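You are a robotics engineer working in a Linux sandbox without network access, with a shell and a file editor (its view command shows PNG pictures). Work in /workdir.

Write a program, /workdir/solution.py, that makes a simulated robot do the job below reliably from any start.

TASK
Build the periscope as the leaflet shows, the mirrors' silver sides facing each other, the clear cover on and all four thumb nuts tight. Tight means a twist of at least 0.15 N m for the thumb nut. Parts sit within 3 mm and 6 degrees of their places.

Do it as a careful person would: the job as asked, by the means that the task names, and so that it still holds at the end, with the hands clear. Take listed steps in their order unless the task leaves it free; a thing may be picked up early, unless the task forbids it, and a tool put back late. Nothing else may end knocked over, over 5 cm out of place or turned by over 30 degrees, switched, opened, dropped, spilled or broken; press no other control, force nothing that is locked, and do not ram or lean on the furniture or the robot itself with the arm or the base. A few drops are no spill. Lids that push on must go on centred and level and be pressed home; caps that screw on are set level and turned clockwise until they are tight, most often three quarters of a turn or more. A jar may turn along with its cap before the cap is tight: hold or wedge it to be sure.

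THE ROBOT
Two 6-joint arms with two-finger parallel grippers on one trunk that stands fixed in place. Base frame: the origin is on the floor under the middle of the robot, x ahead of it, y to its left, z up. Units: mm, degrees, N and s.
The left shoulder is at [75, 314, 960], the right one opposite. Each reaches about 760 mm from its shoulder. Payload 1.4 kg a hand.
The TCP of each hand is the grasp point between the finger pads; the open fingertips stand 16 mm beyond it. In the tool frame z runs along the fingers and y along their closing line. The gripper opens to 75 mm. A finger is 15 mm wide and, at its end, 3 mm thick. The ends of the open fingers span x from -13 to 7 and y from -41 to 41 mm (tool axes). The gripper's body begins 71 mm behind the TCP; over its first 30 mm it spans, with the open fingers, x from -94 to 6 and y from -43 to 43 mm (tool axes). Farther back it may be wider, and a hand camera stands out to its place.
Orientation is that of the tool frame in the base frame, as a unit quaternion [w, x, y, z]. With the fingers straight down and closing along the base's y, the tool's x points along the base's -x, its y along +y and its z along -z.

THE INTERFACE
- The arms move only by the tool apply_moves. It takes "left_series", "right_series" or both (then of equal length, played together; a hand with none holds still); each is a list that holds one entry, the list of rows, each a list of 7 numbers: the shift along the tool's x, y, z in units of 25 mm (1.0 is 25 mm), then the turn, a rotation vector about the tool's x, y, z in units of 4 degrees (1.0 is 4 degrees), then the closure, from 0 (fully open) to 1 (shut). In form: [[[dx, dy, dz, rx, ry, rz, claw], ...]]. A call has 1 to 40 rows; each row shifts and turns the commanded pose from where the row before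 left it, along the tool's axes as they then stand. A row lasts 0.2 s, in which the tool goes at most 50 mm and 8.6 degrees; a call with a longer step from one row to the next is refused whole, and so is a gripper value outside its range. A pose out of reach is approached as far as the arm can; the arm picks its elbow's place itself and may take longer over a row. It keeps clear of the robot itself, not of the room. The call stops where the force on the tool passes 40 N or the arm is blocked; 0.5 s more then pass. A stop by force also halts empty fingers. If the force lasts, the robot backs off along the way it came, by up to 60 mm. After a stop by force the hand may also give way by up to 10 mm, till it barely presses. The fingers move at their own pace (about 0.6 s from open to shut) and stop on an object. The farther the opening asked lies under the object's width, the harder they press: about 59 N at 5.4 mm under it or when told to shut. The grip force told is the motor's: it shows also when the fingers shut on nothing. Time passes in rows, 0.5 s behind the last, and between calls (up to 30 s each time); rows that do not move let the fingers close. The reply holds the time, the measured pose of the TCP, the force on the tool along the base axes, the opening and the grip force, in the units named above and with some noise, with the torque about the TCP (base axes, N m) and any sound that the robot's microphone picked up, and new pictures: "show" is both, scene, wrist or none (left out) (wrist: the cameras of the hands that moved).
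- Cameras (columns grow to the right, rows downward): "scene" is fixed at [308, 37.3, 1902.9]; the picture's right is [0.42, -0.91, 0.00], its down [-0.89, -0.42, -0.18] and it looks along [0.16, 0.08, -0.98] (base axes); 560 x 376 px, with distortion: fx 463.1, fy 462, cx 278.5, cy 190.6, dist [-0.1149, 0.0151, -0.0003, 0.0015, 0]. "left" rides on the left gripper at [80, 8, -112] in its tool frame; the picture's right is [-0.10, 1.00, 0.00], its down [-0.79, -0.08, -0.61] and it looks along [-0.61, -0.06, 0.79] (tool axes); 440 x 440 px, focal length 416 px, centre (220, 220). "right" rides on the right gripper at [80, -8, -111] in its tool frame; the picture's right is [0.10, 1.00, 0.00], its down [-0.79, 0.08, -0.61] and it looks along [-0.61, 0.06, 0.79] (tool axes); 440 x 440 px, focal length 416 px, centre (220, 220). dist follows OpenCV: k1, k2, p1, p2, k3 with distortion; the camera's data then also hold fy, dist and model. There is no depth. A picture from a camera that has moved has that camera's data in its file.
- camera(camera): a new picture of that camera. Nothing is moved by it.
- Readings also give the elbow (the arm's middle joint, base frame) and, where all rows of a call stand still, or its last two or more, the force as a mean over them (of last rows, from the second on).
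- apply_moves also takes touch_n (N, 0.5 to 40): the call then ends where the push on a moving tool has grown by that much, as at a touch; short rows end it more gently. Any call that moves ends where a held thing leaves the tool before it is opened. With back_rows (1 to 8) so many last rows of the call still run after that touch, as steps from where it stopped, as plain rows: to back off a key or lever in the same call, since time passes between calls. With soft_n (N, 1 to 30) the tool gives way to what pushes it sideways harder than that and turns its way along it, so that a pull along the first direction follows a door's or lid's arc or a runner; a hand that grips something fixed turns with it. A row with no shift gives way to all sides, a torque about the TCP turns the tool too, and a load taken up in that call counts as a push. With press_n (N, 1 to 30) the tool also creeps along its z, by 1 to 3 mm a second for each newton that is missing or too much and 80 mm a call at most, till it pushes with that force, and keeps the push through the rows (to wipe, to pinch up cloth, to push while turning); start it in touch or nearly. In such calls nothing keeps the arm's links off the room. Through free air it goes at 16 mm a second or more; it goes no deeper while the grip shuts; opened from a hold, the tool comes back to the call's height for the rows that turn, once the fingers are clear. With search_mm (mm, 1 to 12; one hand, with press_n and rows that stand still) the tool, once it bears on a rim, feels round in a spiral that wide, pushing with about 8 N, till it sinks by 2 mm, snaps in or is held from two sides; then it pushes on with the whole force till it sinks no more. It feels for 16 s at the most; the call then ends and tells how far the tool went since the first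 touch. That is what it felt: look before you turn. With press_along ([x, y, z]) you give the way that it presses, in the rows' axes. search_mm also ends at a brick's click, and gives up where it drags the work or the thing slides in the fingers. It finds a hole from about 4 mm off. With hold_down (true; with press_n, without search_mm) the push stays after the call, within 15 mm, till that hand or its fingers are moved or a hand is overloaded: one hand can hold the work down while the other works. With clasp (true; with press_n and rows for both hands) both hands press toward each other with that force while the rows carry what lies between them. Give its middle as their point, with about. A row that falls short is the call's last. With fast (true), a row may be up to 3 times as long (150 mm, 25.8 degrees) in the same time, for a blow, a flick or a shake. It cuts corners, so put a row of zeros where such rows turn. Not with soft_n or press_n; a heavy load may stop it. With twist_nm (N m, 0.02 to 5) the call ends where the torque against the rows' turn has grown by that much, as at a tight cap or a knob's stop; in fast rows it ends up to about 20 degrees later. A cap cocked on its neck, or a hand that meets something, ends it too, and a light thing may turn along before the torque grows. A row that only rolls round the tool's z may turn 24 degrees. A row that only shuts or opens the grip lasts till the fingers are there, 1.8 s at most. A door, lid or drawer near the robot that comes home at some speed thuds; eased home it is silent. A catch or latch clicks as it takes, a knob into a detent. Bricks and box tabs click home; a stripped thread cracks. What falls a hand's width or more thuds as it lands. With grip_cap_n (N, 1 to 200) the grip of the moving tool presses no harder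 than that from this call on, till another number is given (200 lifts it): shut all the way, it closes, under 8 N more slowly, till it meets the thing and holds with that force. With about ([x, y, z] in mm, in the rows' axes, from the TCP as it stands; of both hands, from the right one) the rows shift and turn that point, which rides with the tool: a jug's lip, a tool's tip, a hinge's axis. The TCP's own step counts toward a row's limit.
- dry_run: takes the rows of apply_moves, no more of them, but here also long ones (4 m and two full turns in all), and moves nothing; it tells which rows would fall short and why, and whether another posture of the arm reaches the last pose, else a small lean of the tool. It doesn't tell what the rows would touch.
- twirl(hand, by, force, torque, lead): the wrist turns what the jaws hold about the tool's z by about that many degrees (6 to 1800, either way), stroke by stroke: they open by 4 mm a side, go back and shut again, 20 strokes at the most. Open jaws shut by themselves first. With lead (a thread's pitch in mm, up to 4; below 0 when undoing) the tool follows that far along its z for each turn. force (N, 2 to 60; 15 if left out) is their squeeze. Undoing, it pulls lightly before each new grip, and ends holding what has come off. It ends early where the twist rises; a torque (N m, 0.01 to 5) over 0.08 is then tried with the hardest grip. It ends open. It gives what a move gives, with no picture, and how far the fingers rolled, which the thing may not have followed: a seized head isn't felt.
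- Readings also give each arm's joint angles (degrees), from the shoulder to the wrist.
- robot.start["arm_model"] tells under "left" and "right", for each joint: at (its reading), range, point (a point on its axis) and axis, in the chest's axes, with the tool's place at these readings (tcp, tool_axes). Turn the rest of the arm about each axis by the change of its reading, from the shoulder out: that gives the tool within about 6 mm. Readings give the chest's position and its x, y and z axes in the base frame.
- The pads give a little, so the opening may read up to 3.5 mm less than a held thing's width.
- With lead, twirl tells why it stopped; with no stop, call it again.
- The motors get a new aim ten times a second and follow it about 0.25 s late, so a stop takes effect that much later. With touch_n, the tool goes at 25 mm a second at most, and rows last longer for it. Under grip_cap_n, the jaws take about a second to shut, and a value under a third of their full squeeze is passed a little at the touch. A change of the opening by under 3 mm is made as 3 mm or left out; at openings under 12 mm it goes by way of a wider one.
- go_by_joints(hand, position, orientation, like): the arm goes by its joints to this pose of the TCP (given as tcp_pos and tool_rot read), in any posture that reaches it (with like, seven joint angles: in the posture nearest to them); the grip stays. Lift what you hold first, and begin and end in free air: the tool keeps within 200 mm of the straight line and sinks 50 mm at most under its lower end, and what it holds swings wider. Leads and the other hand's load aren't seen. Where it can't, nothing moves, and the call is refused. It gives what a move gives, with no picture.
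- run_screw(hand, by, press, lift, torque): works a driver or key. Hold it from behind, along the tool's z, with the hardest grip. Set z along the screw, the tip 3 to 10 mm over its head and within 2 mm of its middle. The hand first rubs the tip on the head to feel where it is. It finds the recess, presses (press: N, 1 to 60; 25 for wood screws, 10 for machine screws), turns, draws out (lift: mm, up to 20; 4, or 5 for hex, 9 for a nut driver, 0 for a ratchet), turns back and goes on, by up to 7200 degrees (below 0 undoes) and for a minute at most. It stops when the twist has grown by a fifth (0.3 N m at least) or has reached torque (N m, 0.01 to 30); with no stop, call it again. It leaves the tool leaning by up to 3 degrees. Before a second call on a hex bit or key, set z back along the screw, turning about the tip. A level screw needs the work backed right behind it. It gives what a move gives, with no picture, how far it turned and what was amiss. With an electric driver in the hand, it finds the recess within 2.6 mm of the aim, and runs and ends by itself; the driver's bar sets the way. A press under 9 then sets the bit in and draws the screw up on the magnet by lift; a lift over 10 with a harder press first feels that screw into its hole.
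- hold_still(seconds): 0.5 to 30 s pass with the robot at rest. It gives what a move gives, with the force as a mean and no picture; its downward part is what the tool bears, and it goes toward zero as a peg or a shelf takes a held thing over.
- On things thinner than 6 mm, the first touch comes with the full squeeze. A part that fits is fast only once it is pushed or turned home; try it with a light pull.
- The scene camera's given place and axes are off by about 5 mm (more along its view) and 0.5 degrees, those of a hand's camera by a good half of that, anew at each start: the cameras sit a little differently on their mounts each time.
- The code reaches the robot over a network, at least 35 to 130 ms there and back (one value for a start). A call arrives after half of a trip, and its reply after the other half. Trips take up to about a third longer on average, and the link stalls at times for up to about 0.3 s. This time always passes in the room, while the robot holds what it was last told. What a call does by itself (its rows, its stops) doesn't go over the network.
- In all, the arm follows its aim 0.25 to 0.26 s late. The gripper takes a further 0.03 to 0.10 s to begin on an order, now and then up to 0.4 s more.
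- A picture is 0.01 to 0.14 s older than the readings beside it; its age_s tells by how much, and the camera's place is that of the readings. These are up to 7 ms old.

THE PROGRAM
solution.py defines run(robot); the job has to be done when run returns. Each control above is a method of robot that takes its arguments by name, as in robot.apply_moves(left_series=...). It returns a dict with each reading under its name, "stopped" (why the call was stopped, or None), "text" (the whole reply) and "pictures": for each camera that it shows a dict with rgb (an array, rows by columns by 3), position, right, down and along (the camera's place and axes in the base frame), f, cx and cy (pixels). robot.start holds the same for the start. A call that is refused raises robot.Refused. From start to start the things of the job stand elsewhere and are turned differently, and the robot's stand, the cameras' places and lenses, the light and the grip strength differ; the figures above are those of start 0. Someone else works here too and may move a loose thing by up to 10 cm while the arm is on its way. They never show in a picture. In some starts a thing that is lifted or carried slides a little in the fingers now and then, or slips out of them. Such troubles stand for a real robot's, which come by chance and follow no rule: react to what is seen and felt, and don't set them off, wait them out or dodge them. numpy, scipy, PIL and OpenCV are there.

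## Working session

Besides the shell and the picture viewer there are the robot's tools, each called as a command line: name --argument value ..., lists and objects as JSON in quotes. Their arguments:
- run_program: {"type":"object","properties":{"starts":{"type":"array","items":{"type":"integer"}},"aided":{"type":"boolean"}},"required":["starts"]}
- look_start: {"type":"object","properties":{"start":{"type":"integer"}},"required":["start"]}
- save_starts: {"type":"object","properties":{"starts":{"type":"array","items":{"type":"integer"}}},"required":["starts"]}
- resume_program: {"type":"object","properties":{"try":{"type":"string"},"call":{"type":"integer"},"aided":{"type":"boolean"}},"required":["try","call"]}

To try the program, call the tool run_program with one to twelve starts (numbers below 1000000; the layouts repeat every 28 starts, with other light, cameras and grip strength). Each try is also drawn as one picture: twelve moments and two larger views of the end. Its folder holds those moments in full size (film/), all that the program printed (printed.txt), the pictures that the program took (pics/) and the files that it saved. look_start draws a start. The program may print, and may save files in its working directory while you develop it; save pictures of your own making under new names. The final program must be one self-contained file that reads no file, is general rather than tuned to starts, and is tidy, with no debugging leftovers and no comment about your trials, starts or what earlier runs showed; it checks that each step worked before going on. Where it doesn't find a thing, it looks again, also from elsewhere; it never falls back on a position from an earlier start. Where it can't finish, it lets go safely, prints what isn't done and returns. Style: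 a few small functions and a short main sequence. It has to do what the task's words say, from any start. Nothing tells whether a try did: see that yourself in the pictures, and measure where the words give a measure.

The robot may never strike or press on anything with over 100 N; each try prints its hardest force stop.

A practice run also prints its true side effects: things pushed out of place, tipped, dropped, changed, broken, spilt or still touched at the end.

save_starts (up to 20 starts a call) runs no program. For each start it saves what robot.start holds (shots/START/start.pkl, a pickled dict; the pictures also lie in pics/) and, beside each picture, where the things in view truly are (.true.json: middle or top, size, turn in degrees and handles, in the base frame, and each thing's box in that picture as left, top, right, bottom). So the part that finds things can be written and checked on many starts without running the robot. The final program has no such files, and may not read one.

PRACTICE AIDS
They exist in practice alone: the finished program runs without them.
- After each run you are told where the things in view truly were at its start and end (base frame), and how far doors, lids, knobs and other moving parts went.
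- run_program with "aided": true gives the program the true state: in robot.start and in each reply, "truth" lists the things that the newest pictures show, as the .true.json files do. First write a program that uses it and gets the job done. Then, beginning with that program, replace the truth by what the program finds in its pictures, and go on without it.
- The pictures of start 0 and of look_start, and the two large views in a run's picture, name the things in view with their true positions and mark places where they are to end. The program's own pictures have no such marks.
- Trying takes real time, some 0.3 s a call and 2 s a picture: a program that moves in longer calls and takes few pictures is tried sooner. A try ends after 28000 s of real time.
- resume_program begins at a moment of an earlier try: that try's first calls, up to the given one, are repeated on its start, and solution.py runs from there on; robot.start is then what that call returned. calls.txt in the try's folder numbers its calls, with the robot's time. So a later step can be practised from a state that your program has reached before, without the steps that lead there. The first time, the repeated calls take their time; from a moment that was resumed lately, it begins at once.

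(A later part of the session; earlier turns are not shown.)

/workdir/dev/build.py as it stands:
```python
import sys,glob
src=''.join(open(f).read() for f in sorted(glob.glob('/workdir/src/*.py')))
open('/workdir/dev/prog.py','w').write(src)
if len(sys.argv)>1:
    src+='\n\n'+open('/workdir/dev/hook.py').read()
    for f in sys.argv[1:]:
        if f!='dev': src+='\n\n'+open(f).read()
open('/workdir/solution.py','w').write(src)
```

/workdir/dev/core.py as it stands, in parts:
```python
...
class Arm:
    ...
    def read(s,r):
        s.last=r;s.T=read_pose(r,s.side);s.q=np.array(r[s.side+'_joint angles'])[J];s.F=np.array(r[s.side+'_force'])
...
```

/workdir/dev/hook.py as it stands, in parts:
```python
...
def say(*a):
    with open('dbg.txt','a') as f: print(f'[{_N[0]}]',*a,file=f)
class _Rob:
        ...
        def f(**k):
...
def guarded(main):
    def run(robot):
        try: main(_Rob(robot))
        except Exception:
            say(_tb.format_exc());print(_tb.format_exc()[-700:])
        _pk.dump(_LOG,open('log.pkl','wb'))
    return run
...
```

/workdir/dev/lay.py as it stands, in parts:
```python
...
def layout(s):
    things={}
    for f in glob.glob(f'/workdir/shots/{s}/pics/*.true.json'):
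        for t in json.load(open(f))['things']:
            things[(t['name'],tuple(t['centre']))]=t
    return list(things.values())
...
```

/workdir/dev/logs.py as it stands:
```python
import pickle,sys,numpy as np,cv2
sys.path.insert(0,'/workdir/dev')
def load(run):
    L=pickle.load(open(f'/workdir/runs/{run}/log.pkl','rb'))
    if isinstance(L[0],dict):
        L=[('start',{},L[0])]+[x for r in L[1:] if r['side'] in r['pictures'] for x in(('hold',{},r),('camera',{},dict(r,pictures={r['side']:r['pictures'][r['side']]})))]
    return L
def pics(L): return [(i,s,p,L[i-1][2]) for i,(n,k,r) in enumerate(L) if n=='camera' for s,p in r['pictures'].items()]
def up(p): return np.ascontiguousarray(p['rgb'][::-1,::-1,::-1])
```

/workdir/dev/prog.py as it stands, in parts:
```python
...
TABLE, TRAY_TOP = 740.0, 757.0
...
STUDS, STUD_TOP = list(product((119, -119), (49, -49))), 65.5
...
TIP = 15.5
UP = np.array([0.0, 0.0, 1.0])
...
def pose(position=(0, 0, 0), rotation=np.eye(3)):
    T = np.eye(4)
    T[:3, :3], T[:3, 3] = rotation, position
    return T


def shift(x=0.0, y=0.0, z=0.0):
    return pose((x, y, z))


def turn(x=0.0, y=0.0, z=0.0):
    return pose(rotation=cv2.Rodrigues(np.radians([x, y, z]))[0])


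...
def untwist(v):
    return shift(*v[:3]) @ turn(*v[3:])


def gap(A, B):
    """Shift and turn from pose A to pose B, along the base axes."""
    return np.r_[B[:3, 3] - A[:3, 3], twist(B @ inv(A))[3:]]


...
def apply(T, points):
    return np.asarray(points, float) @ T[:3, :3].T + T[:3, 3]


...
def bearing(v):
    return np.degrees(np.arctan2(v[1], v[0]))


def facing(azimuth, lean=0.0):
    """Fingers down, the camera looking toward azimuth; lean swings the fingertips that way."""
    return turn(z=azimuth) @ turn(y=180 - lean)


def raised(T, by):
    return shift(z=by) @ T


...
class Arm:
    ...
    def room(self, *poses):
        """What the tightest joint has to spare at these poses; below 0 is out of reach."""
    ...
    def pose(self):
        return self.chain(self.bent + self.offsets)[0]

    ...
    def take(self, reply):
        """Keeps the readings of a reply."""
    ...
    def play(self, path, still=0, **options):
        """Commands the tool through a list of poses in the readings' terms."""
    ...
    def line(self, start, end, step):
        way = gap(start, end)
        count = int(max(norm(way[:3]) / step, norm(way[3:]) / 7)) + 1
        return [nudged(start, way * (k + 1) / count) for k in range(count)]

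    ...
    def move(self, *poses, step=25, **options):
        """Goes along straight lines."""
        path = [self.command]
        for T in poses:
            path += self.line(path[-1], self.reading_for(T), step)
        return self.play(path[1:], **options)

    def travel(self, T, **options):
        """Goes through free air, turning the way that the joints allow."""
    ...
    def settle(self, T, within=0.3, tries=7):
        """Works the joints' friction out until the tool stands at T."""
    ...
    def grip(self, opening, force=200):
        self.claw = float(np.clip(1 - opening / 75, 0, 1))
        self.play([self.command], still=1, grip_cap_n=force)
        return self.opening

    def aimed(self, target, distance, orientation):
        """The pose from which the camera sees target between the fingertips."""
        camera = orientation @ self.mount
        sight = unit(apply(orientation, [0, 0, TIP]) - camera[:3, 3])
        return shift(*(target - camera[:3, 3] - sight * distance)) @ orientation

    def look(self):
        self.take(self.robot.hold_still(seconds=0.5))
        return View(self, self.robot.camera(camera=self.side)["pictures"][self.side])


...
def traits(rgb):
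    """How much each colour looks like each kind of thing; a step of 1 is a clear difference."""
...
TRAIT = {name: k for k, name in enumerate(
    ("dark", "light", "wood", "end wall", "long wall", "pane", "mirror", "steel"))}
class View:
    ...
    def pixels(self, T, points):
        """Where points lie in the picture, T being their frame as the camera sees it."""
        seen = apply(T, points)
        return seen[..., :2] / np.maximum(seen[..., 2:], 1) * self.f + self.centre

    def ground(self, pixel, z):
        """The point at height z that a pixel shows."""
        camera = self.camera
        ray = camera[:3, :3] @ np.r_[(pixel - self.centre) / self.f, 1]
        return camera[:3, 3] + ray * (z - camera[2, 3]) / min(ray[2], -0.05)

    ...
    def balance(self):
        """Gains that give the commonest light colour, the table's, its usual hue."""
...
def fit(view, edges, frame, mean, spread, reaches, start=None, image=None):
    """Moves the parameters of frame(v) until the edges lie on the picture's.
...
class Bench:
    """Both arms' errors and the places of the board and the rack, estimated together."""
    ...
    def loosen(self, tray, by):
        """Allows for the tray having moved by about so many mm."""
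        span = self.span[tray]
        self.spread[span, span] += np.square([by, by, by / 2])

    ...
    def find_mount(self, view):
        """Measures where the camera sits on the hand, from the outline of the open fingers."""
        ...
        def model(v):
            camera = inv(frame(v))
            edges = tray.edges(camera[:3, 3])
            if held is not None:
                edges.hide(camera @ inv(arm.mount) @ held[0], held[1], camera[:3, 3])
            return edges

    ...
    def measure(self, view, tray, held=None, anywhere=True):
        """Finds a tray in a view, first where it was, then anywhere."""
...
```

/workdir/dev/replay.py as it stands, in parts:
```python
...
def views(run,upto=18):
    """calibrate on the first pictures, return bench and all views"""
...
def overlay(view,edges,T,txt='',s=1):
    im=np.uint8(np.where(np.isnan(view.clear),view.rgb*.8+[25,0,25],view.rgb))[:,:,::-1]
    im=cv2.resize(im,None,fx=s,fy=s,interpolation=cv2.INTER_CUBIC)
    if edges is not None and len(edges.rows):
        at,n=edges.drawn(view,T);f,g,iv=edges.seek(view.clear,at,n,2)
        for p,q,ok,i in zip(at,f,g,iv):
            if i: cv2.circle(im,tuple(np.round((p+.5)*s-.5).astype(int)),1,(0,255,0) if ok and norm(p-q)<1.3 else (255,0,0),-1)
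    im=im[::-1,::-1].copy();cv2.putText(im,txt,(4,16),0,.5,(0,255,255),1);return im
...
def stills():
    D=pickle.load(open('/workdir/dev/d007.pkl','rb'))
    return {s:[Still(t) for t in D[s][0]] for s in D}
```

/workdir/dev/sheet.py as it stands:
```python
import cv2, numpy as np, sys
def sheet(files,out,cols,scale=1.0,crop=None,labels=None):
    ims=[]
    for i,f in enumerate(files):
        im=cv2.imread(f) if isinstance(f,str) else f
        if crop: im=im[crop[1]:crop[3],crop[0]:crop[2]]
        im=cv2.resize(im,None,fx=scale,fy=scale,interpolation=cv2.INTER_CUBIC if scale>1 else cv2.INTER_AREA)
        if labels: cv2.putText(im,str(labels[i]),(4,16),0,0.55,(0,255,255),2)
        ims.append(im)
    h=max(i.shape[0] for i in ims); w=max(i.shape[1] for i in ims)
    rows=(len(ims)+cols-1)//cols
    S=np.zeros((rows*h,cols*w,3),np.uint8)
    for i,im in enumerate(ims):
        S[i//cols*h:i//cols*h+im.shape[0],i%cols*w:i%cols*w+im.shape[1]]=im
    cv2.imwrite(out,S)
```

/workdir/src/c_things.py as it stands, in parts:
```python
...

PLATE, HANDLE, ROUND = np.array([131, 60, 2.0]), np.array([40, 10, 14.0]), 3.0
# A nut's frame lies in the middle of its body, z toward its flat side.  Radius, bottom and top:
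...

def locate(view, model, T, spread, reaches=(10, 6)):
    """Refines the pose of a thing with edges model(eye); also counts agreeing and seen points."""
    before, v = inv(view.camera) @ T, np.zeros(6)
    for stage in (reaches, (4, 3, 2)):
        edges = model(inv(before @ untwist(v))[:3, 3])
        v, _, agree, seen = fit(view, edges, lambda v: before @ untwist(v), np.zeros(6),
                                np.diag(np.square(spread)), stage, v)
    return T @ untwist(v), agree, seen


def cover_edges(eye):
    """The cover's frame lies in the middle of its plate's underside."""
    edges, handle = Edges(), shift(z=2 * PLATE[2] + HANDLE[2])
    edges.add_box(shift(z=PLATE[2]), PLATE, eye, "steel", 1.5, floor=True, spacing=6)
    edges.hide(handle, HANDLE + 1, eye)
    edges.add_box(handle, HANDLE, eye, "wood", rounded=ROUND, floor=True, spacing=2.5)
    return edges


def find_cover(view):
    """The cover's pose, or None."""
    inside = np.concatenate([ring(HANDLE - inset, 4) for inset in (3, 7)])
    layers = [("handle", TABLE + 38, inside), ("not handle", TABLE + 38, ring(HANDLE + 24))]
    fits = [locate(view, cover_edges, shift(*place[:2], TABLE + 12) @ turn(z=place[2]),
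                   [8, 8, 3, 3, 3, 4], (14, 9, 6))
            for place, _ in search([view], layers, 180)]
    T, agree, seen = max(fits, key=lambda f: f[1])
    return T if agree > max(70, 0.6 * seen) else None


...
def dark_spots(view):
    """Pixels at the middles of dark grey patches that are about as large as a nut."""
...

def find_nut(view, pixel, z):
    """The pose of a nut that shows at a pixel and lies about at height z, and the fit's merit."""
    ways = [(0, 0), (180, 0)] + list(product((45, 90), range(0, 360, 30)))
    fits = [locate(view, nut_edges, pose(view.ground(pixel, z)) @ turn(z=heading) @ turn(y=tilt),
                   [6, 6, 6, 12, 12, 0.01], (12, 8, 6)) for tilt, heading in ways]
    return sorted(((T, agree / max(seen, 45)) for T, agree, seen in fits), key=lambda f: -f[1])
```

View /workdir/start0/pics/000_scene.png

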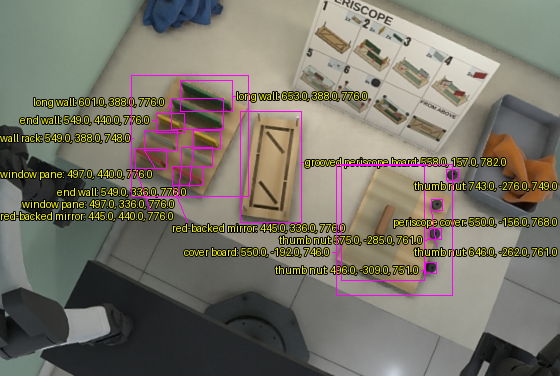

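```bash
cd /workdir; sed -i 's/PLATE, HANDLE, ROUND = np.array(\[131, 60, 2.0\]), np.array(\[40, 10, 14.0\]), 3.0/PLATE, HANDLE, ROUND = np.array([131, 60, 3.0]), np.array([40, 11, 13.0]), 4.0/' src/c_things.py; python dev/build.py dev; cd dev; cat > n1.py <<'E'
from replay import *
from sheet import sheet
import time
S=stills();ims=[]
for s,V in S.items():
    N=lay.get(lay.layout(s),'nut')
    for k,t in enumerate(N):
        for v in V[10+2*k:12+2*k]:
            p=np.array(t['centre'],float);px=v.pixels(inv(v.camera),p)
            sp=dark_spots(v);d=[norm(q-px) for q in sp]
            if not sp or min(d)>45: print(s,k,t['tilt'],'no spot',len(sp),np.round(d));continue
            t0=time.time();F=find_nut(v,sp[int(np.argmin(d))],p[2]+3)
            T,m=F[0];tilt=np.degrees(np.arccos(T[2,2]))
            oth=[(round(f[1],2),int(np.degrees(np.arccos(f[0][2,2])))) for f in F if f[0][:3,2]@T[:3,2]<.9][:1]
            print(s,k,'t%d y%d'%(t['tilt'],t['yaw']),'spots',len(sp),'-> tilt %d az %d m %.2f'%(tilt,bearing(T[:3,2]),m),'err',(apply(T,[0,0,-2.5])-p).round(1),oth,'%.1fs'%(time.time()-t0))
E
python n1.py
```

```text
0 0 t0 y-111 spots 3 -> tilt 0 az -118 m 1.00 err [5.7 4.1 2.4] [(0.76, 179)] 0.3s
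0 0 t0 y-111 spots 2 -> tilt 0 az 175 m 0.99 err [6.3 3.3 1.9] [(0.74, 179)] 0.3s
0 1 t180 y-9 spots 3 -> tilt 179 az -122 m 1.00 err [6.7 1.1 1.8] [(0.81, 47)] 0.3s
0 1 t180 y-9 spots 1 -> tilt 178 az -166 m 0.97 err [6.4 1.9 1.5] [(0.65, 82)] 0.3s
0 2 t26 y102 spots 2 -> tilt 26 az -102 m 0.95 err [5.6 1.3 2.8] [(0.91, 152)] 0.3s
0 2 t26 y102 spots 2 -> tilt 25 az -103 m 0.95 err [5.5 2.2 3.3] [(0.88, 155)] 0.3s
0 3 t0 y-90 spots 1 -> tilt 0 az -54 m 1.00 err [5.7 1.6 2.1] [(0.69, 95)] 0.3s
0 3 t0 y-90 spots 3 -> tilt 0 az 95 m 1.00 err [6.3 3.7 2.5] [(0.7, 178)] 0.3s
1 0 t180 y-111 spots 4 -> tilt 176 az 33 m 0.96 err [5.5 2.7 1.6] [(0.88, 12)] 0.3s
1 0 t180 y-111 spots 2 -> tilt 176 az -12 m 1.00 err [5.6 2.9 0.9] [(0.8, 12)] 0.3s
1 1 t90 y0 spots 3 -> tilt 90 az -89 m 1.00 err [ 4.1 -0.5  3.3] [(0.65, 32)] 0.3s
1 1 t90 y0 spots 2 -> tilt 89 az -89 m 0.96 err [6.3 1.1 0.9] [(0.59, 59)] 0.3s
1 2 t180 y-143 spots 3 -> tilt 176 az 36 m 0.99 err [5.5 3.7 0.4] [(0.85, 21)] 0.2s
1 2 t180 y-143 spots 3 -> tilt 177 az -11 m 1.00 err [6.3 3.8 1. ] [(0.73, 13)] 0.3s
1 3 t90 y2 spots 2 -> tilt 89 az -86 m 0.90 err [4.9 5.7 0.3] [(0.61, 46)] 0.3s
1 3 t90 y2 spots 2 -> tilt 89 az -86 m 0.96 err [3.9 5.7 0.3] [(0.43, 94)] 0.3s
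4 0 t0 y42 spots 3 -> tilt 0 az 77 m 1.00 err [-1.7 -2.6  0.4] [(0.93, 168)] 0.3s
4 0 t0 y42 spots 2 -> tilt 0 az 54 m 1.00 err [-1.  -3.2  1.1] [(0.93, 167)] 0.3s
4 1 t0 y38 spots 4 -> tilt 0 az 92 m 1.00 err [-1.4 -1.9 -0.1] [(0.92, 168)] 0.3s
4 1 t0 y38 spots 4 -> tilt 0 az 116 m 0.99 err [-1.6 -2.4  0.6] [(0.92, 167)] 0.2s
4 2 0 no spot 3 [ 63. 122.  87.]
4 2 t0 y88 spots 4 -> tilt 0 az 27 m 1.00 err [-1.6 -1.9  0.1] [(0.93, 167)] 0.3s
4 3 t0 y-90 spots 2 -> tilt 1 az 16 m 0.96 err [-1.6 -0.5 -1.2] [(0.82, 173)] 0.3s
4 3 t0 y-90 spots 2 -> tilt 0 az 141 m 1.00 err [-0.8 -1.1 -1.4] [(0.91, 167)] 0.3s
8 0 t53 y102 spots 1 -> tilt 52 az -174 m 0.91 err [12.2  1.9  0.6] [(0.57, 30)] 0.3s
8 0 t53 y102 spots 1 -> tilt 33 az -179 m 0.89 err [11.1  0.3 -1.8] [(0.89, 146)] 0.3s
8 1 t42 y42 spots 3 -> tilt 39 az -106 m 0.95 err [11.3  1.9 -0.3] [(0.84, 145)] 0.3s
8 1 t42 y42 spots 1 -> tilt 41 az -108 m 0.97 err [12.1  1.4  0.9] [(0.65, 74)] 0.3s
8 2 0 no spot 1 [147.]
8 2 t0 y-132 spots 3 -> tilt 0 az 172 m 1.00 err [12.9  2.6  1.4] [(0.74, 176)] 0.3s
8 3 t0 y-108 spots 1 -> tilt 0 az -6 m 1.00 err [14.   1.7  2. ] [(0.8, 164)] 0.3s
8 3 t0 y-108 spots 2 -> tilt 0 az 45 m 0.96 err [10.9  4.3  2.2] [(0.69, 102)] 0.3s
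9 0 t90 y116 spots 1 -> tilt 90 az -153 m 1.00 err [11.5  3.4  3.1] [(0.76, 156)] 0.3s
9 0 t90 y116 spots 1 -> tilt 90 az -152 m 0.99 err [12.   3.7  3.3] [(0.62, 112)] 0.3s
9 1 t180 y-72 spots 3 -> tilt 175 az 35 m 0.95 err [11.9  5.2  3.5] [(0.75, 102)] 0.3s
9 1 t180 y-72 spots 1 -> tilt 175 az 0 m 0.88 err [12.3  7.3  3.4] [(0.72, 97)] 0.3s
9 2 180 no spot 3 [167. 214. 137.]
9 2 180 no spot 2 [170. 162.]
9 3 t0 y20 spots 2 -> tilt 0 az 89 m 1.00 err [12.6  9.3  2.5] [(0.78, 49)] 0.3s
9 3 t0 y20 spots 2 -> tilt 0 az 58 m 0.98 err [11.7  8.5  1.8] [(0.69, 48)] 0.3s
10 0 t0 y-60 spots 2 -> tilt 1 az -128 m 1.00 err [1.2 2.5 2.1] [(0.95, 166)] 0.2s
10 0 t0 y-60 spots 3 -> tilt 1 az -177 m 0.99 err [0.6 1.9 2.4] [(0.96, 167)] 0.3s
10 1 t0 y163 spots 4 -> tilt 43 az 32 m 0.66 err [-0.9  1.3 -0.2] [(0.56, 51)] 0.3s
10 1 t0 y163 spots 2 -> tilt 1 az 160 m 1.00 err [0.9 2.  1. ] [(0.89, 167)] 0.3s
10 2 t0 y-9 spots 3 -> tilt 1 az -128 m 1.00 err [1.4 2.4 2.2] [(1.0, 166)] 0.2s
10 2 t0 y-9 spots 1 -> tilt 1 az -168 m 0.99 err [0.6 2.6 1.7] [(0.75, 179)] 0.3s
10 3 t49 y-61 spots 1 -> tilt 48 az 176 m 0.85 err [0.5 0.3 1.8] [(0.61, 27)] 0.2s
10 3 t49 y-61 spots 1 -> tilt 43 az -163 m 0.82 err [ 2.8  2.5 -2.5] [(0.47, 96)] 0.3s
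16 0 0 no spot 2 [ 95. 103.]
16 0 t0 y98 spots 3 -> tilt 0 az 122 m 1.00 err [-0.6 -1.4  1.3] [(0.76, 178)] 0.3s
16 1 0 no spot 2 [ 84. 149.]
16 1 t0 y93 spots 1 -> tilt 1 az -115 m 0.99 err [-1.3 -3.1 -0.1] [(0.85, 167)] 0.3s
16 2 t90 y96 spots 1 -> tilt 89 az -174 m 1.00 err [-1.6 -4.1  3. ] [(0.72, 35)] 0.3s
16 2 t90 y96 spots 1 -> tilt 89 az -173 m 0.99 err [-1.6 -3.9  3.1] [(0.64, 92)] 0.3s
16 3 t0 y144 spots 1 -> tilt 0 az 28 m 1.00 err [-2.5 -0.  -0.4] [(0.79, 102)] 0.3s
16 3 t0 y144 spots 1 -> tilt 0 az 52 m 0.99 err [-2.8  0.1  0.1] [(0.69, 179)] 0.3s
18 0 t90 y93 spots 1 -> tilt 90 az -176 m 0.78 err [ 3.8 -2.6  1. ] [(0.74, 104)] 0.3s
18 0 t90 y93 spots 1 -> tilt 90 az -176 m 0.71 err [ 3.8 -1.7  1.8] [(0.62, 103)] 0.3s
18 1 t90 y-177 spots 2 -> tilt 90 az -86 m 0.96 err [ 2.3 -0.8  0.1] [(0.63, 77)] 0.3s
18 1 t90 y-177 spots 2 -> tilt 88 az -87 m 0.98 err [1.8 0.8 1.4] [(0.51, 42)] 0.3s
18 2 t0 y-34 spots 4 -> tilt 1 az -164 m 1.00 err [3.2 0.2 0.8] [(0.95, 166)] 0.3s
18 2 t0 y-34 spots 2 -> tilt 1 az -159 m 1.00 err [ 3.4 -0.2 -0.3] [(0.89, 166)] 0.3s
18 3 t51 y-110 spots 3 -> tilt 51 az -88 m 0.91 err [ 3.5 -0.3 -0.6] [(0.64, 104)] 0.3s
18 3 t51 y-110 spots 3 -> tilt 50 az -87 m 0.87 err [2.6 0.6 0.6] [(0.61, 95)] 0.3s
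19 0 t0 y1 spots 3 -> tilt 0 az -30 m 1.00 err [-4.5 -3.6 -0.5] [(0.75, 177)] 0.3s
19 0 t0 y1 spots 2 -> tilt 0 az 0 m 1.00 err [-5.2 -2.2 -1.4] [(0.69, 179)] 0.3s
19 1 t0 y127 spots 2 -> tilt 0 az -110 m 1.00 err [-3.4 -3.5 -0.1] [(0.93, 167)] 0.3s
19 1 t0 y127 spots 1 -> tilt 0 az -146 m 1.00 err [-4.1 -4.1 -0.9] [(0.93, 168)] 0.3s
19 2 t90 y3 spots 4 -> tilt 89 az -87 m 1.00 err [-4.2 -3.7  0.3] [(0.63, 38)] 0.3s
19 2 t90 y3 spots 2 -> tilt 89 az -87 m 0.97 err [-4.3 -2.  -0.8] [(0.5, 75)] 0.3s
19 3 t90 y179 spots 3 -> tilt 90 az -90 m 0.88 err [-6.  -5.5 -1. ] [(0.65, 101)] 0.3s
19 3 t90 y179 spots 3 -> tilt 88 az -91 m 0.92 err [-5.1 -2.4 -1.7] [(0.53, 44)] 0.3s
21 0 t0 y84 spots 3 -> tilt 2 az 92 m 0.84 err [-0.2 -0.4 -0.5] [(0.72, 167)] 0.3s
21 0 t0 y84 spots 2 -> tilt 0 az 90 m 0.95 err [ 0.2 -0.6 -0.4] [(0.84, 167)] 0.3s
21 1 t0 y-46 spots 2 -> tilt 0 az 153 m 0.99 err [ 0.5 -1.3  0.4] [(0.97, 167)] 0.3s
21 1 0 no spot 0 []
21 2 t0 y166 spots 2 -> tilt 0 az -25 m 0.88 err [ 0.1  1.8 -0.5] [(0.65, 97)] 0.3s
21 2 t0 y166 spots 1 -> tilt 0 az 58 m 0.99 err [ 0.1  0.3 -0.9] [(0.8, 165)] 0.3s
21 3 t0 y-177 spots 2 -> tilt 0 az 21 m 0.96 err [ 0.5  0.7 -0.2] [(0.92, 167)] 0.3s
21 3 t0 y-177 spots 3 -> tilt 0 az 159 m 1.00 err [ 0.6 -0.1 -1.4] [(0.89, 168)] 0.3s
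25 0 t0 y105 spots 3 -> tilt 1 az 69 m 1.00 err [-1.4  0.9 -2.1] [(0.76, 177)] 0.3s
25 0 t0 y105 spots 3 -> tilt 0 az 3 m 0.97 err [-1.   1.4 -1.9] [(0.74, 177)] 0.3s
25 1 t0 y162 spots 4 -> tilt 0 az 18 m 1.00 err [-0.8 -1.3 -1.2] [(0.91, 168)] 0.3s
25 1 t0 y162 spots 3 -> tilt 0 az 93 m 1.00 err [-0.6  0.2 -2. ] [(0.89, 168)] 0.3s
25 2 t42 y-84 spots 3 -> tilt 42 az -56 m 0.91 err [-1.1 -2.   0.9] [(0.67, 69)] 0.3s
25 2 t42 y-84 spots 2 -> tilt 42 az -56 m 0.89 err [-0.1 -0.3 -1.2] [(0.67, 83)] 0.3s
25 3 t90 y-127 spots 1 -> tilt 93 az 142 m 0.69 err [-9.4 -7.1  0.1] [(0.51, 51)] 0.3s
25 3 t90 y-127 spots 1 -> tilt 92 az -35 m 0.82 err [-0.2  2.6 -3.2] [(0.72, 45)] 0.3s
26 0 t0 y-146 spots 2 -> tilt 0 az 26 m 1.00 err [5.2 2.7 1.2] [(0.92, 167)] 0.3s
26 0 t0 y-146 spots 1 -> tilt 0 az 85 m 0.99 err [5.6 3.3 1.3] [(0.91, 167)] 0.3s
26 1 t0 y-176 spots 4 -> tilt 1 az 42 m 1.00 err [ 5.2  5.5 -0.5] [(0.92, 167)] 0.3s
26 1 t0 y-176 spots 2 -> tilt 0 az 65 m 1.00 err [ 5.7  5.  -0.3] [(0.89, 167)] 0.2s
26 2 t0 y89 spots 3 -> tilt 0 az 27 m 1.00 err [ 4.3  6.4 -0.5] [(0.74, 99)] 0.3s
26 2 t0 y89 spots 2 -> tilt 0 az 60 m 1.00 err [4.1 6.  0.9] [(0.74, 179)] 0.3s
26 3 t90 y7 spots 2 -> tilt 90 az -82 m 0.80 err [3.4 4.9 0.2] [(0.7, 110)] 0.3s
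26 3 t90 y7 spots 1 -> tilt 88 az -82 m 0.84 err [ 3.6  6.2 -0.2] [(0.59, 91)] 0.3s
```

```bash
cd /workdir; python - <<'E'
s=open('src/c_things.py').read()
a=s.index('def locate');b=s.index('def cover_edges')
s=s[:a]+'''def locate(views, model, T, spread, reaches=(10, 6)):
    """Refines the pose of a thing whose edges are model(eye); also tells the share that agrees."""
    v, spread, shares = np.zeros(6), np.diag(np.square(spread)), []
    for view in views:
        before, mean = inv(view.camera) @ T, v
        for stage in (reaches, (4, 3, 2)):
            edges = model(inv(before @ untwist(v))[:3, 3])
            v, after, agree, seen = fit(view, edges, lambda v: before @ untwist(v), mean, spread,
                                        stage, v)
        spread = after + np.diag(np.repeat([1.0, 0.3], 3) ** 2)
        shares.append(agree / max(seen, 0.5 * len(edges.rows), 1))
    return T @ untwist(v), np.mean(shares)


'''+s[b:]
s=s.replace('''    fits = [locate(view, cover_edges, shift(*place[:2], TABLE + 12) @ turn(z=place[2]),''','''    fits = [locate([view], cover_edges, shift(*place[:2], TABLE + 12) @ turn(z=place[2]),''')
s=s.replace('''    T, agree, seen = max(fits, key=lambda f: f[1])
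    return T if agree > max(70, 0.6 * seen) else None''','''    T, share = max(fits, key=lambda f: f[1])
    return T if share > 0.6 else None''')
a=s.index('def find_nut')
s=s[:a]+'''def find_nut(views, point):
    """The pose of the nut that lies near a point, or None."""
    ways = [(0, 0, 1.5, 1.5), (180, 0, 1.5, 1.5)]
    ways += [(tilt, heading, 15, loose) for heading in range(0, 360, 30)
             for tilt, loose in ((90, 1.5), (40, 10))]
    fits = []
    for tilt, heading, *spread in ways:
        T, share = locate(views, nut_edges, pose(point) @ turn(z=heading) @ turn(y=tilt),
                          [6, 6, 6, *spread, 0.01], (12, 8, 6))
        fits.append((share - 0.05 * (tilt == 40), T))
    share, T = max(fits, key=lambda f: f[0])
    return T if share > 0.6 else None
'''
open('src/c_things.py','w').write(s)
E
cat > dev/e3.py <<'E'
def main(robot):
    b=Bench(robot);R=b.right;ok=False
    for x,y,az in [(330,-130,20),(330,-260,55),(420,-160,60)]:
        R.travel(shift(x,y,990)@facing(az));v=R.look()
        if not ok: R.balance*=v.balance();ok=b.find_mount(v);v=R.look()
        b.measure(v,b.board)
    p=np.array([418,-346,763.]);V=[]
    for az in (50,-20):
        R.travel(R.aimed(p,190,facing(az)));V.append(R.look())
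    sp=dark_spots(V[0]);q=min((V[0].ground(s,765) for s in sp),key=lambda q:norm(q-p))
    N=find_nut(V,q);say('nut',N[:3,3],N[:3,2])
    G=pose(N[:3,3]+UP*(TIP-4))@facing(-20)
    R.claw=1-45/75;R.move(raised(G,25));R.settle(raised(G,25));v=R.look()
    N,sh=locate([v],nut_edges,pose(N[:3,3]),[3,3,1,.5,.5,.01]);say('nut',N[:3,3],sh)
    G=pose(N[:3,3]+UP*(TIP-4))@facing(-20)
    R.move(G,step=10);R.settle(G);say('err',gap(G,R.pose));H=inv(R.pose)@N
    R.grip(0);say('grip',R.opening,gap(G,R.pose))
    R.move(raised(G,110));v=R.look()
    N2,sh=locate([v],nut_edges,R.pose@H,[2,2,1,3,3,.01],(6,));H2=inv(R.pose)@N2;say('in hand',H[:3,3],H2[:3,3],H2[:3,2],sh)
    cv2.imwrite('inhand.jpg',overlay(*_LAST[:3],s=2))
    stud=min(STUDS,key=lambda s:norm(apply(b.board.pose,[*s,0])-R.root))
    def at(z,az=20): return pose(apply(b.board.seen,[*stud,STUD_TOP+11.5+z])+UP*(TIP-4))@facing(az)
    R.travel(at(30));b.measure(R.look(),b.board,(H,np.array([14,14,13.])))
    R.move(at(4));R.settle(at(4));b.measure(R.look(),b.board,(H,np.array([14,14,13.])));R.settle(at(3))
    rep=lambda t:say(t,gap(at(0),R.pose),R.force,R.reply['right_wrist_torque'],R.opening)
    rep('over')
    for k in range(5):
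        R.play(R.line(R.command,raised(R.command,-2.5),3),still=2);rep('down')
    R.look()
    for k in range(8):
        R.take(robot.twirl(hand='right',by=360,force=15,torque=0.2,lead=1.0));R.command=R.reading;rep('twirl');R.look()
        if 'tight' in R.reply['text']: break
    R.grip(45);R.move(raised(R.pose,40));R.look()
run=guarded(main)
E
python dev/build.py dev/e3.py
```

```text
(no output)
```

run_program --starts '[7]'

```text
start 7: the program ran to its end; ended at 182 s after 84 calls; force stops 0; side effects: none; picture: runs/008_start7/film.png
truly, at the start (base frame, mm): grooved periscope board middle [503.0, 10.0, 782.0], turned 96.0 degrees; long wall middle [553.0, 288.0, 776.0], turned -90.0 degrees; long wall middle [501.0, 288.0, 776.0], turned -90.0 degrees; end wall middle [449.0, 340.0, 776.0], turned -90.0 degrees; end wall middle [449.0, 236.0, 776.0], turned -90.0 degrees; window pane middle [397.0, 340.0, 776.0], turned -90.0 degrees; window pane middle [397.0, 236.0, 776.0], turned -90.0 degrees; red-backed mirror middle [345.0, 340.0, 776.0], turned -90.0 degrees; red-backed mirror middle [345.0, 236.0, 776.0], turned -90.0 degrees; periscope cover middle [421.0, -241.0, 768.0], turned 6.0 degrees; thumb nut middle [428.0, -395.0, 749.0], turned -129.0 degrees; thumb nut middle [418.0, -346.0, 761.0], turned -143.0 degrees; thumb nut middle [360.0, -357.0, 761.0], turned -173.0 degrees; thumb nut middle [323.0, -414.0, 753.0], turned 8.0 degrees; cover board middle [425.0, -277.0, 746.0], turned -84.0 degrees; wall rack middle [449.0, 288.0, 748.0], turned -90.0 degrees
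truly, at the end (base frame, mm): grooved periscope board middle [509.0, 13.0, 782.0], turned 98.0 degrees; long wall middle [553.0, 288.0, 776.0], turned -90.0 degrees; long wall middle [501.0, 288.0, 776.0], turned -90.0 degrees; end wall middle [449.0, 340.0, 776.0], turned -90.0 degrees; end wall middle [449.0, 236.0, 776.0], turned -90.0 degrees; window pane middle [397.0, 340.0, 776.0], turned -90.0 degrees; window pane middle [397.0, 236.0, 776.0], turned -90.0 degrees; red-backed mirror middle [345.0, 340.0, 776.0], turned -90.0 degrees; red-backed mirror middle [345.0, 236.0, 776.0], turned -90.0 degrees; periscope cover middle [421.0, -241.0, 768.0], turned 6.0 degrees; thumb nut middle [428.0, -395.0, 749.0], turned -129.0 degrees; thumb nut middle [478.0, -112.0, 827.0], turned 166.0 degrees; thumb nut middle [360.0, -357.0, 761.0], turned -173.0 degrees; thumb nut middle [323.0, -414.0, 753.0], turned 8.0 degrees; cover board middle [425.0, -277.0, 746.0], turned -84.0 degrees; wall rack middle [449.0, 288.0, 748.0], turned -90.0 degrees
```

```bash
cd /workdir/runs/008_start7; cat dbg.txt; ls pics | tail -30 | tr '\n' ' '; cd /workdir; python - <<'E'
import sys;sys.path.insert(0,'dev')
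from logs import *;from sheet import sheet
L=load('008_start7');P=pics(L)
sheet([up(p) for i,s,p,r in P[6:]][:12],'v/a.png',4,.75,labels=[i for i,s,p,r in P[6:]])
E
```

```text
[5] measure r board True [115, 580] [504.87  13.57 -82.71] d [504.87  13.57 -82.71] local [ 0.02  0.02  0.1   0.   -0.    0.  ]
[8] measure r board True [333, 338] [508.43  10.4  -84.02] d [ 3.56 -3.17 -1.31] local [ 0.56 -1.05 -1.   -0.15  0.03 -0.15]
[9]   ! apply_moves {} None ['right hand out of reach, approached as far as the arm can: row 7 (row 7: joint 4 at its end (1 is at the shoulder); short by 9.0 mm and 0.0 degrees)']
[11] measure r board True [536, 565] [505.07  12.7  -83.34] d [-3.35  2.29  0.68] local [-0.86  0.09 -0.35 -0.05  0.02  0.06]
[17] nut [ 418.   -348.87  761.54] [-0.    0.01  1.  ]
[23] nut [ 417.74 -348.32  760.67] 1.0
[31] err [-0.15 -0.38  0.03 -0.01  0.02 -0.19]
[32] grip 24.8 [-0.25 -0.48  0.03  0.23  0.09  0.28]
[35] in hand [-0.01  0.41 11.53] [-0.88  0.11 11.83] [ 0.02 -0.   -1.  ] 1.0
[38] measure r board True [228, 246] [504.73  10.58 -83.79] d [-0.35 -2.12 -0.45] local [-0.36 -0.66 -0.2  -0.06  0.05 -0.09]
[42] measure r board True [193, 199] [503.31  11.04 -83.54] d [-1.42  0.46  0.25] local [-1.73  0.48 -0.03  0.06  0.18  0.17]
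[49] over [ 0.75  0.15  4.77 -0.18 -0.16  0.22] [-6.  -2.7  0. ] [0.0, -0.05, 0.03] 24.8
[50] down [-0.09 -0.46  1.79 -0.2  -0.05 -0.  ] [2.3 1.6 0.8] [-0.01, 0.02, 0.01] 24.8
[51] down [-0.4   0.43 -0.01 -0.21 -0.05 -0.  ] [1.7 1.5 0.8] [0.02, 0.0, 0.03] 24.8
[52] down [-0.61  0.22 -3.   -0.23  0.06 -0.  ] [1.8 0.7 0.4] [0.0, 0.03, 0.02] 24.8
[53] down [-0.05 -0.1  -4.8  -0.19 -0.17 -0.11] [1.5 0.5 1. ] [-0.02, 0.01, 0.01] 24.8
[54] down [-0.67 -0.01 -7.48 -0.09 -0.04 -0.11] [1.6 1.  1.9] [0.08, 0.06, 0.01] 24.8
[57]   ! twirl {'hand': 'right', 'by': 360, 'force': 15, 'torque': 0.2, 'lead': 1.0} the arm has no room for the strokes ['fingers rolled: 93.0', 'strokes: 5', 'stopped: the arm has no room for the strokes']
[57] twirl [  -2.     -0.86   -4.5    -0.14   -0.36 -111.92] [-3.8 -2.2  0.6] [0.03, -0.03, 0.03] 24.8
[60]   ! twirl {'hand': 'right', 'by': 360, 'force': 15, 'torque': 0.2, 'lead': 1.0} the arm has no room for the strokes ['fingers rolled: 3.0', 'strokes: 3', 'stopped: the arm has no room for the strokes']
[60] twirl [   0.66   -6.28   -3.71    0.3     0.26 -119.06] [3.2 1.6 1.7] [-0.07, -0.03, 0.01] 25.2
[63]   ! twirl {'hand': 'right', 'by': 360, 'force': 15, 'torque': 0.2, 'lead': 1.0} the arm has no room for the strokes ['fingers rolled: 3.0', 'strokes: 3', 'stopped: the arm has no room for the strokes']
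[63] twirl [   2.82  -11.46   -1.73    0.58    1.01 -120.28] [2.7 2.2 0.1] [-0.04, 0.03, 0.0] 24.5
[66]   ! twirl {'hand': 'right', 'by': 360, 'force': 15, 'torque': 0.2, 'lead': 1.0} the grip shut on nothing ['fingers rolled: 2.0', 'strokes: 2', 'stopped: the grip shut on nothing']
[66] twirl [   3.26  -18.78   -3.08   -0.7     1.21 -121.01] [ 0.8 -0.2  0.1] [0.03, 0.03, 0.01] 0.0
[69]   ! twirl {'hand': 'right', 'by': 360, 'force': 15, 'torque': 0.2, 'lead': 1.0} the jaws are shut, and hold nothing ['fingers rolled: 0.0', 'strokes: 0', 'stopped: the jaws are shut, and hold nothing']
[69] twirl [   3.26  -18.78   -3.08   -0.7     1.21 -121.01] [ 0.9  0.  -0.8] [-0.01, 0.01, -0.02] 0.0
[72]   ! twirl {'hand': 'right', 'by': 360, 'force': 15, 'torque': 0.2, 'lead': 1.0} the jaws are shut, and hold nothing ['fingers rolled: 0.0', 'strokes: 0', 'stopped: the jaws are shut, and hold nothing']
[72] twirl [   3.26  -18.78   -3.08   -0.7     1.21 -121.01] [0.1 0.2 0.4] [0.01, -0.02, 0.04] 0.0
[75]   ! twirl {'hand': 'right', 'by': 360, 'force': 15, 'torque': 0.2, 'lead': 1.0} the jaws are shut, and hold nothing ['fingers rolled: 0.0', 'strokes: 0', 'stopped: the jaws are shut, and hold nothing']
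[75] twirl [   3.26  -18.78   -3.08   -0.7     1.21 -121.01] [0.5 0.2 0.5] [-0.01, -0.01, -0.01] 0.0
[78]   ! twirl {'hand': 'right', 'by': 360, 'force': 15, 'torque': 0.2, 'lead': 1.0} the jaws are shut, and hold nothing ['fingers rolled: 0.0', 'strokes: 0', 'stopped: the jaws are shut, and hold nothing']
[78] twirl [   3.26  -18.78   -3.08   -0.7     1.21 -121.01] [ 0.5  0.7 -0.3] [0.01, 0.04, 0.05] 0.0
020_right.json 020_right.png 026_right.json 026_right.png 040_right.json 040_right.png 044_right.json 044_right.png 048_right.json 048_right.png 065_right.json 065_right.png 069_right.json 069_right.png 073_right.json 073_right.png 077_right.json 077_right.png 081_right.json 081_right.png 084_right.json 084_right.png 087_right.json 087_right.png 091_right.json 091_right.png 094_right.json 094_right.png 098_right.json 098_right.png 
```

View /workdir/v/a.png

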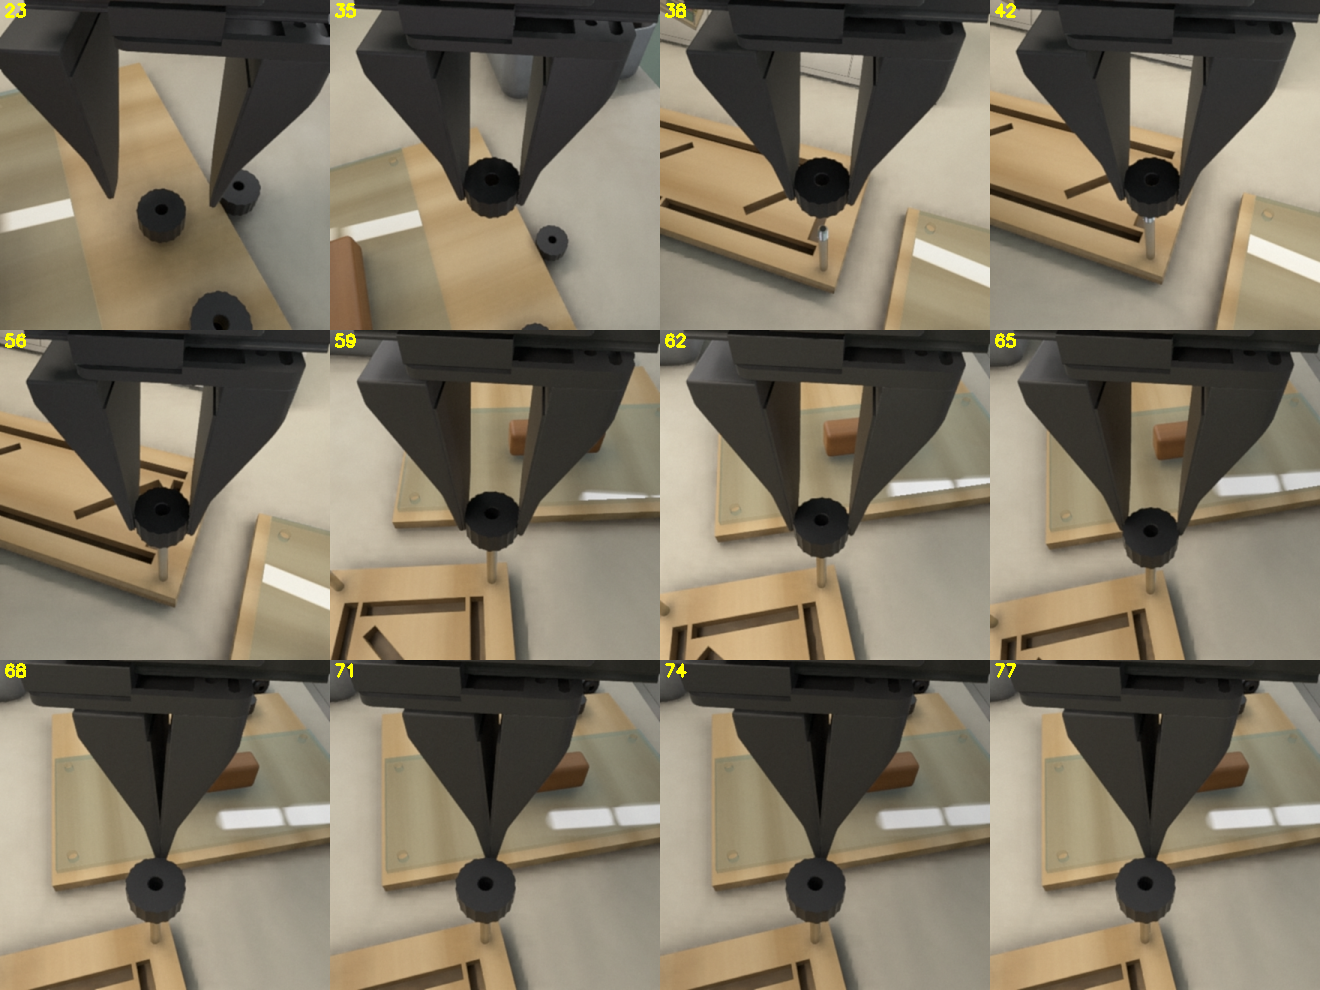

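```bash
cd /workdir; sed -n '50,58p' runs/008_start7/calls.txt | cut -c1-150; python - <<'E'
s=open('dev/e3.py').read()
a=s.index("    for k in range(5)");b=s.index("    R.grip(45);R.move(raised(R.pose,40))")
s=s[:a]+'''    R.play(R.line(R.command,raised(R.command,-9),3),still=2);rep('down')
    R.grip(38)
    def over(az): return pose(apply(b.board.seen,[*stud,80.5]))@facing(az)
    azs=[a for a in range(-180,180,5) if R.room(over(a))>3];say('azs',azs[0],azs[-1],len(azs))
    mid=(azs[0]+azs[-1])/2;hi,lo=mid+70,mid-70
    for k in range(24):
        R.move(*[over(a) for a in np.linspace(bearing(-R.pose[:3,0]),hi,22)[1:]]);
        if k%3==0:
            v=R.look();b.loosen(b.board,2);b.measure(v,b.board,anywhere=False)
            N,sh=locate([v],nut_edges,b.board.seen@shift(*stud,70),[.3,.3,4,1,1,.01]);say('nut',(inv(b.board.seen)@N)[:3,3],sh)
            R.settle(over(hi),.6,2)
        e0=gap(over(hi),R.pose)
        R.grip(0,25);e1=gap(over(hi),R.pose)
        r=R.move(*[over(a) for a in np.linspace(hi,lo,22)[1:]],twist_nm=.25)
        say('stroke',k,e0[:3],e1[:3],gap(over(lo),R.pose),R.opening,R.reply['right_wrist_torque'],R.force)
        R.grip(36)
        if r['stopped']: break
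'''+s[b:]
open('dev/e3.py','w').write(s)
E
python dev/build.py dev/e3.py
```

```text
50 46.8 s apply_moves
51 48.0 s apply_moves
52 49.1 s apply_moves
53 50.3 s apply_moves
54 51.4 s apply_moves
55 52.5 s hold_still
56 52.5 s camera
57 81.4 s twirl
58 82.5 s hold_still
```

run_program --starts '[7]'

```text
start 7: the program ran to its end; ended at 97 s after 75 calls; force stops 0; side effects: none; picture: runs/009_start7/film.png
truly, at the start (base frame, mm): grooved periscope board middle [503.0, 10.0, 782.0], turned 96.0 degrees; long wall middle [553.0, 288.0, 776.0], turned -90.0 degrees; long wall middle [501.0, 288.0, 776.0], turned -90.0 degrees; end wall middle [449.0, 340.0, 776.0], turned -90.0 degrees; end wall middle [449.0, 236.0, 776.0], turned -90.0 degrees; window pane middle [397.0, 340.0, 776.0], turned -90.0 degrees; window pane middle [397.0, 236.0, 776.0], turned -90.0 degrees; red-backed mirror middle [345.0, 340.0, 776.0], turned -90.0 degrees; red-backed mirror middle [345.0, 236.0, 776.0], turned -90.0 degrees; periscope cover middle [421.0, -241.0, 768.0], turned 6.0 degrees; thumb nut middle [428.0, -395.0, 749.0], turned -129.0 degrees; thumb nut middle [418.0, -346.0, 761.0], turned -143.0 degrees; thumb nut middle [360.0, -357.0, 761.0], turned -173.0 degrees; thumb nut middle [323.0, -414.0, 753.0], turned 8.0 degrees; cover board middle [425.0, -277.0, 746.0], turned -84.0 degrees; wall rack middle [449.0, 288.0, 748.0], turned -90.0 degrees
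truly, at the end (base frame, mm): grooved periscope board middle [502.0, 10.0, 782.0], turned 96.0 degrees; long wall middle [553.0, 288.0, 776.0], turned -90.0 degrees; long wall middle [501.0, 288.0, 776.0], turned -90.0 degrees; end wall middle [449.0, 340.0, 776.0], turned -90.0 degrees; end wall middle [449.0, 236.0, 776.0], turned -90.0 degrees; window pane middle [397.0, 340.0, 776.0], turned -90.0 degrees; window pane middle [397.0, 236.0, 776.0], turned -90.0 degrees; red-backed mirror middle [345.0, 340.0, 776.0], turned -90.0 degrees; red-backed mirror middle [345.0, 236.0, 776.0], turned -90.0 degrees; periscope cover middle [421.0, -241.0, 768.0], turned 7.0 degrees; thumb nut middle [432.0, -396.0, 749.0], turned -126.0 degrees; thumb nut middle [418.0, -345.0, 761.0], turned -143.0 degrees; thumb nut middle [360.0, -356.0, 761.0], turned -173.0 degrees; thumb nut middle [323.0, -414.0, 753.0], turned 8.0 degrees; cover board middle [425.0, -276.0, 746.0], turned -83.0 degrees; wall rack middle [449.0, 288.0, 748.0], turned -90.0 degrees
```

```bash
cd /workdir; tail -n +12 runs/009_start7/dbg.txt | cut -c1-190
```

```text
[51] measure r board True [226, 234] [504.27  10.71 -83.73] d [-0.96  0.54  0.21] local [-0.84  0.44  0.47  0.1   0.01  0.  ]
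[54] over [-0.34  0.05  2.63  0.1   0.04  0.07] [5.5 2.2 0. ] [-0.02, 0.06, 0.05] 0.0
[55] down [-0.81 -1.18 -5.75  0.1   0.03  0.05] [2.5 0.5 1. ] [-0.02, 0.04, 0.02] 0.0
[56] azs -95 140 48
[59] measure r board True [281, 300] [500.8   12.22 -83.69] d [-3.47  1.51  0.03] local [-0.45  0.46  0.76  0.13 -0.18  0.11]
[59] nut [118.99 -49.1   68.7 ] 0.04
[62] stroke 0 [-0.06  0.17 -0.78] [1.11 0.16 1.28] [-0.03  0.31  0.04  0.15 -0.28  0.24] 0.0 [-0.02, 0.0, 0.05] [5.6 1.5 2.9]
[66] stroke 1 [-1.95 -0.03 -1.94] [-0.48 -0.44 -1.27] [-2.79 -0.86 -1.81 -0.49  0.24  0.71] 4.8 [0.03, 0.04, 0.05] [ 5.3  1.2 -0.7]
[70]   ! apply_moves {'twist_nm': 0.25} stopped in row 4 (right hand): the held thing left the tool; the commanded pose is now the measured one ['stopped in row 4 (right hand): the held thin
[70] stroke 2 [-1.74  0.28 -1.45] [-1.66 -0.03 -0.75] [ -0.74   1.35   0.55  -0.42  -0.15 120.66] 0.0 [0.0, -0.03, -0.01] [0.  0.2 0.1]
```

```bash
cd /workdir; head -12 runs/009_start7/dbg.txt | cut -c1-190; python - <<'E'
import sys;sys.path.insert(0,'dev')
from logs import *;from sheet import sheet
L=load('009_start7');P=pics(L)
sheet([up(p) for i,s,p,r in P[4:]][:4],'v/a.png',4,.75,labels=[i for i,s,p,r in P[4:]])
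E
```

```text
[5] measure r board True [123, 566] [504.61  13.72 -82.66] d [504.61  13.72 -82.66] local [ 0.02  0.02  0.07  0.01 -0.01  0.  ]
[8] measure r board True [325, 332] [508.84   9.64 -84.26] d [ 4.23 -4.08 -1.6 ] local [ 0.38 -1.04 -1.07 -0.16  0.04 -0.13]
[9]   ! apply_moves {} None ['right hand out of reach, approached as far as the arm can: row 7 (row 7: joint 4 at its end (1 is at the shoulder); short by 8.0 mm and 0.0 degrees)']
[11] measure r board True [535, 566] [505.77  11.89 -83.62] d [-3.07  2.25  0.63] local [-0.76 -0.19 -0.58 -0.09  0.07 -0.  ]
[17] nut [ 426.64 -397.83  752.22] [0. 0. 1.]
[26] nut [ 426.61 -397.02  750.67] 0.9459459459459459
[34] err [-1.55  0.52  0.59  0.05  0.11 -0.02]
[35] grip 24.5 [-0.65  2.5   0.41  0.68 -0.23 -0.14]
[36]   ! apply_moves {} stopped in row 5 (right hand): the held thing left the tool; the commanded pose is now the measured one ['stopped in row 5 (right hand): the held thing left the tool;
[38] in hand [-1.66  0.04 12.09] [-1.66  0.04 12.09] [ 0.  0. -1.] 0.0
[41] measure r board True [285, 312] [505.22  10.16 -83.94] d [-0.55 -1.72 -0.32] local [-0.47 -0.26  0.08  0.08  0.08 -0.05]
[51] measure r board True [226, 234] [504.27  10.71 -83.73] d [-0.96  0.54  0.21] local [-0.84  0.44  0.47  0.1   0.01  0.  ]
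```

View /workdir/v/a.png

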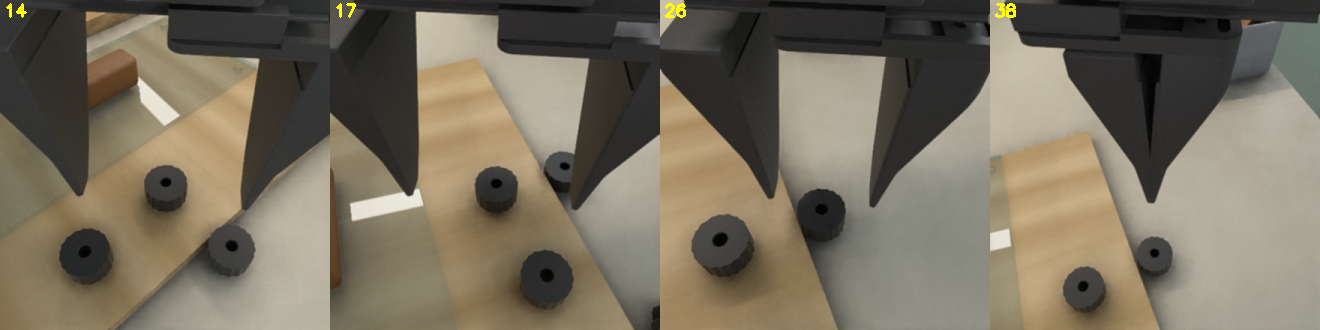

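```bash
cd /workdir/dev; cat > n2.py <<'E'
from replay import *
from sheet import sheet
S=stills();ims=[]
b,V=views('009_start7',11)
for v in [V[14],S[4][14],S[8][14],S[16][10],S[16][12],S[18][10]]:
    shade = traits(cv2.GaussianBlur(v.rgb, (0, 0), 1.0))
    around = cv2.morphologyEx(shade[..., TRAIT["light"]].copy(), cv2.MORPH_CLOSE, np.ones((95, 95)))
    d=around - shade[..., 1]
    im=np.uint8(np.clip(v.rgb[...,::-1],0,255))
    m=np.dstack([np.clip(d*50,0,255),(d>2.6)*120,(abs(shade[...,2])>1.6)*160]).astype(np.uint8)
    ims+=[im[::-1,::-1].copy(),m[::-1,::-1].copy()]
sheet(ims,'../v/a.png',4,.7)
E
python n2.py
```

```text
009_start7 mat False [0. 0. 0.] [[425.0, -277.0, 6.0]]
```

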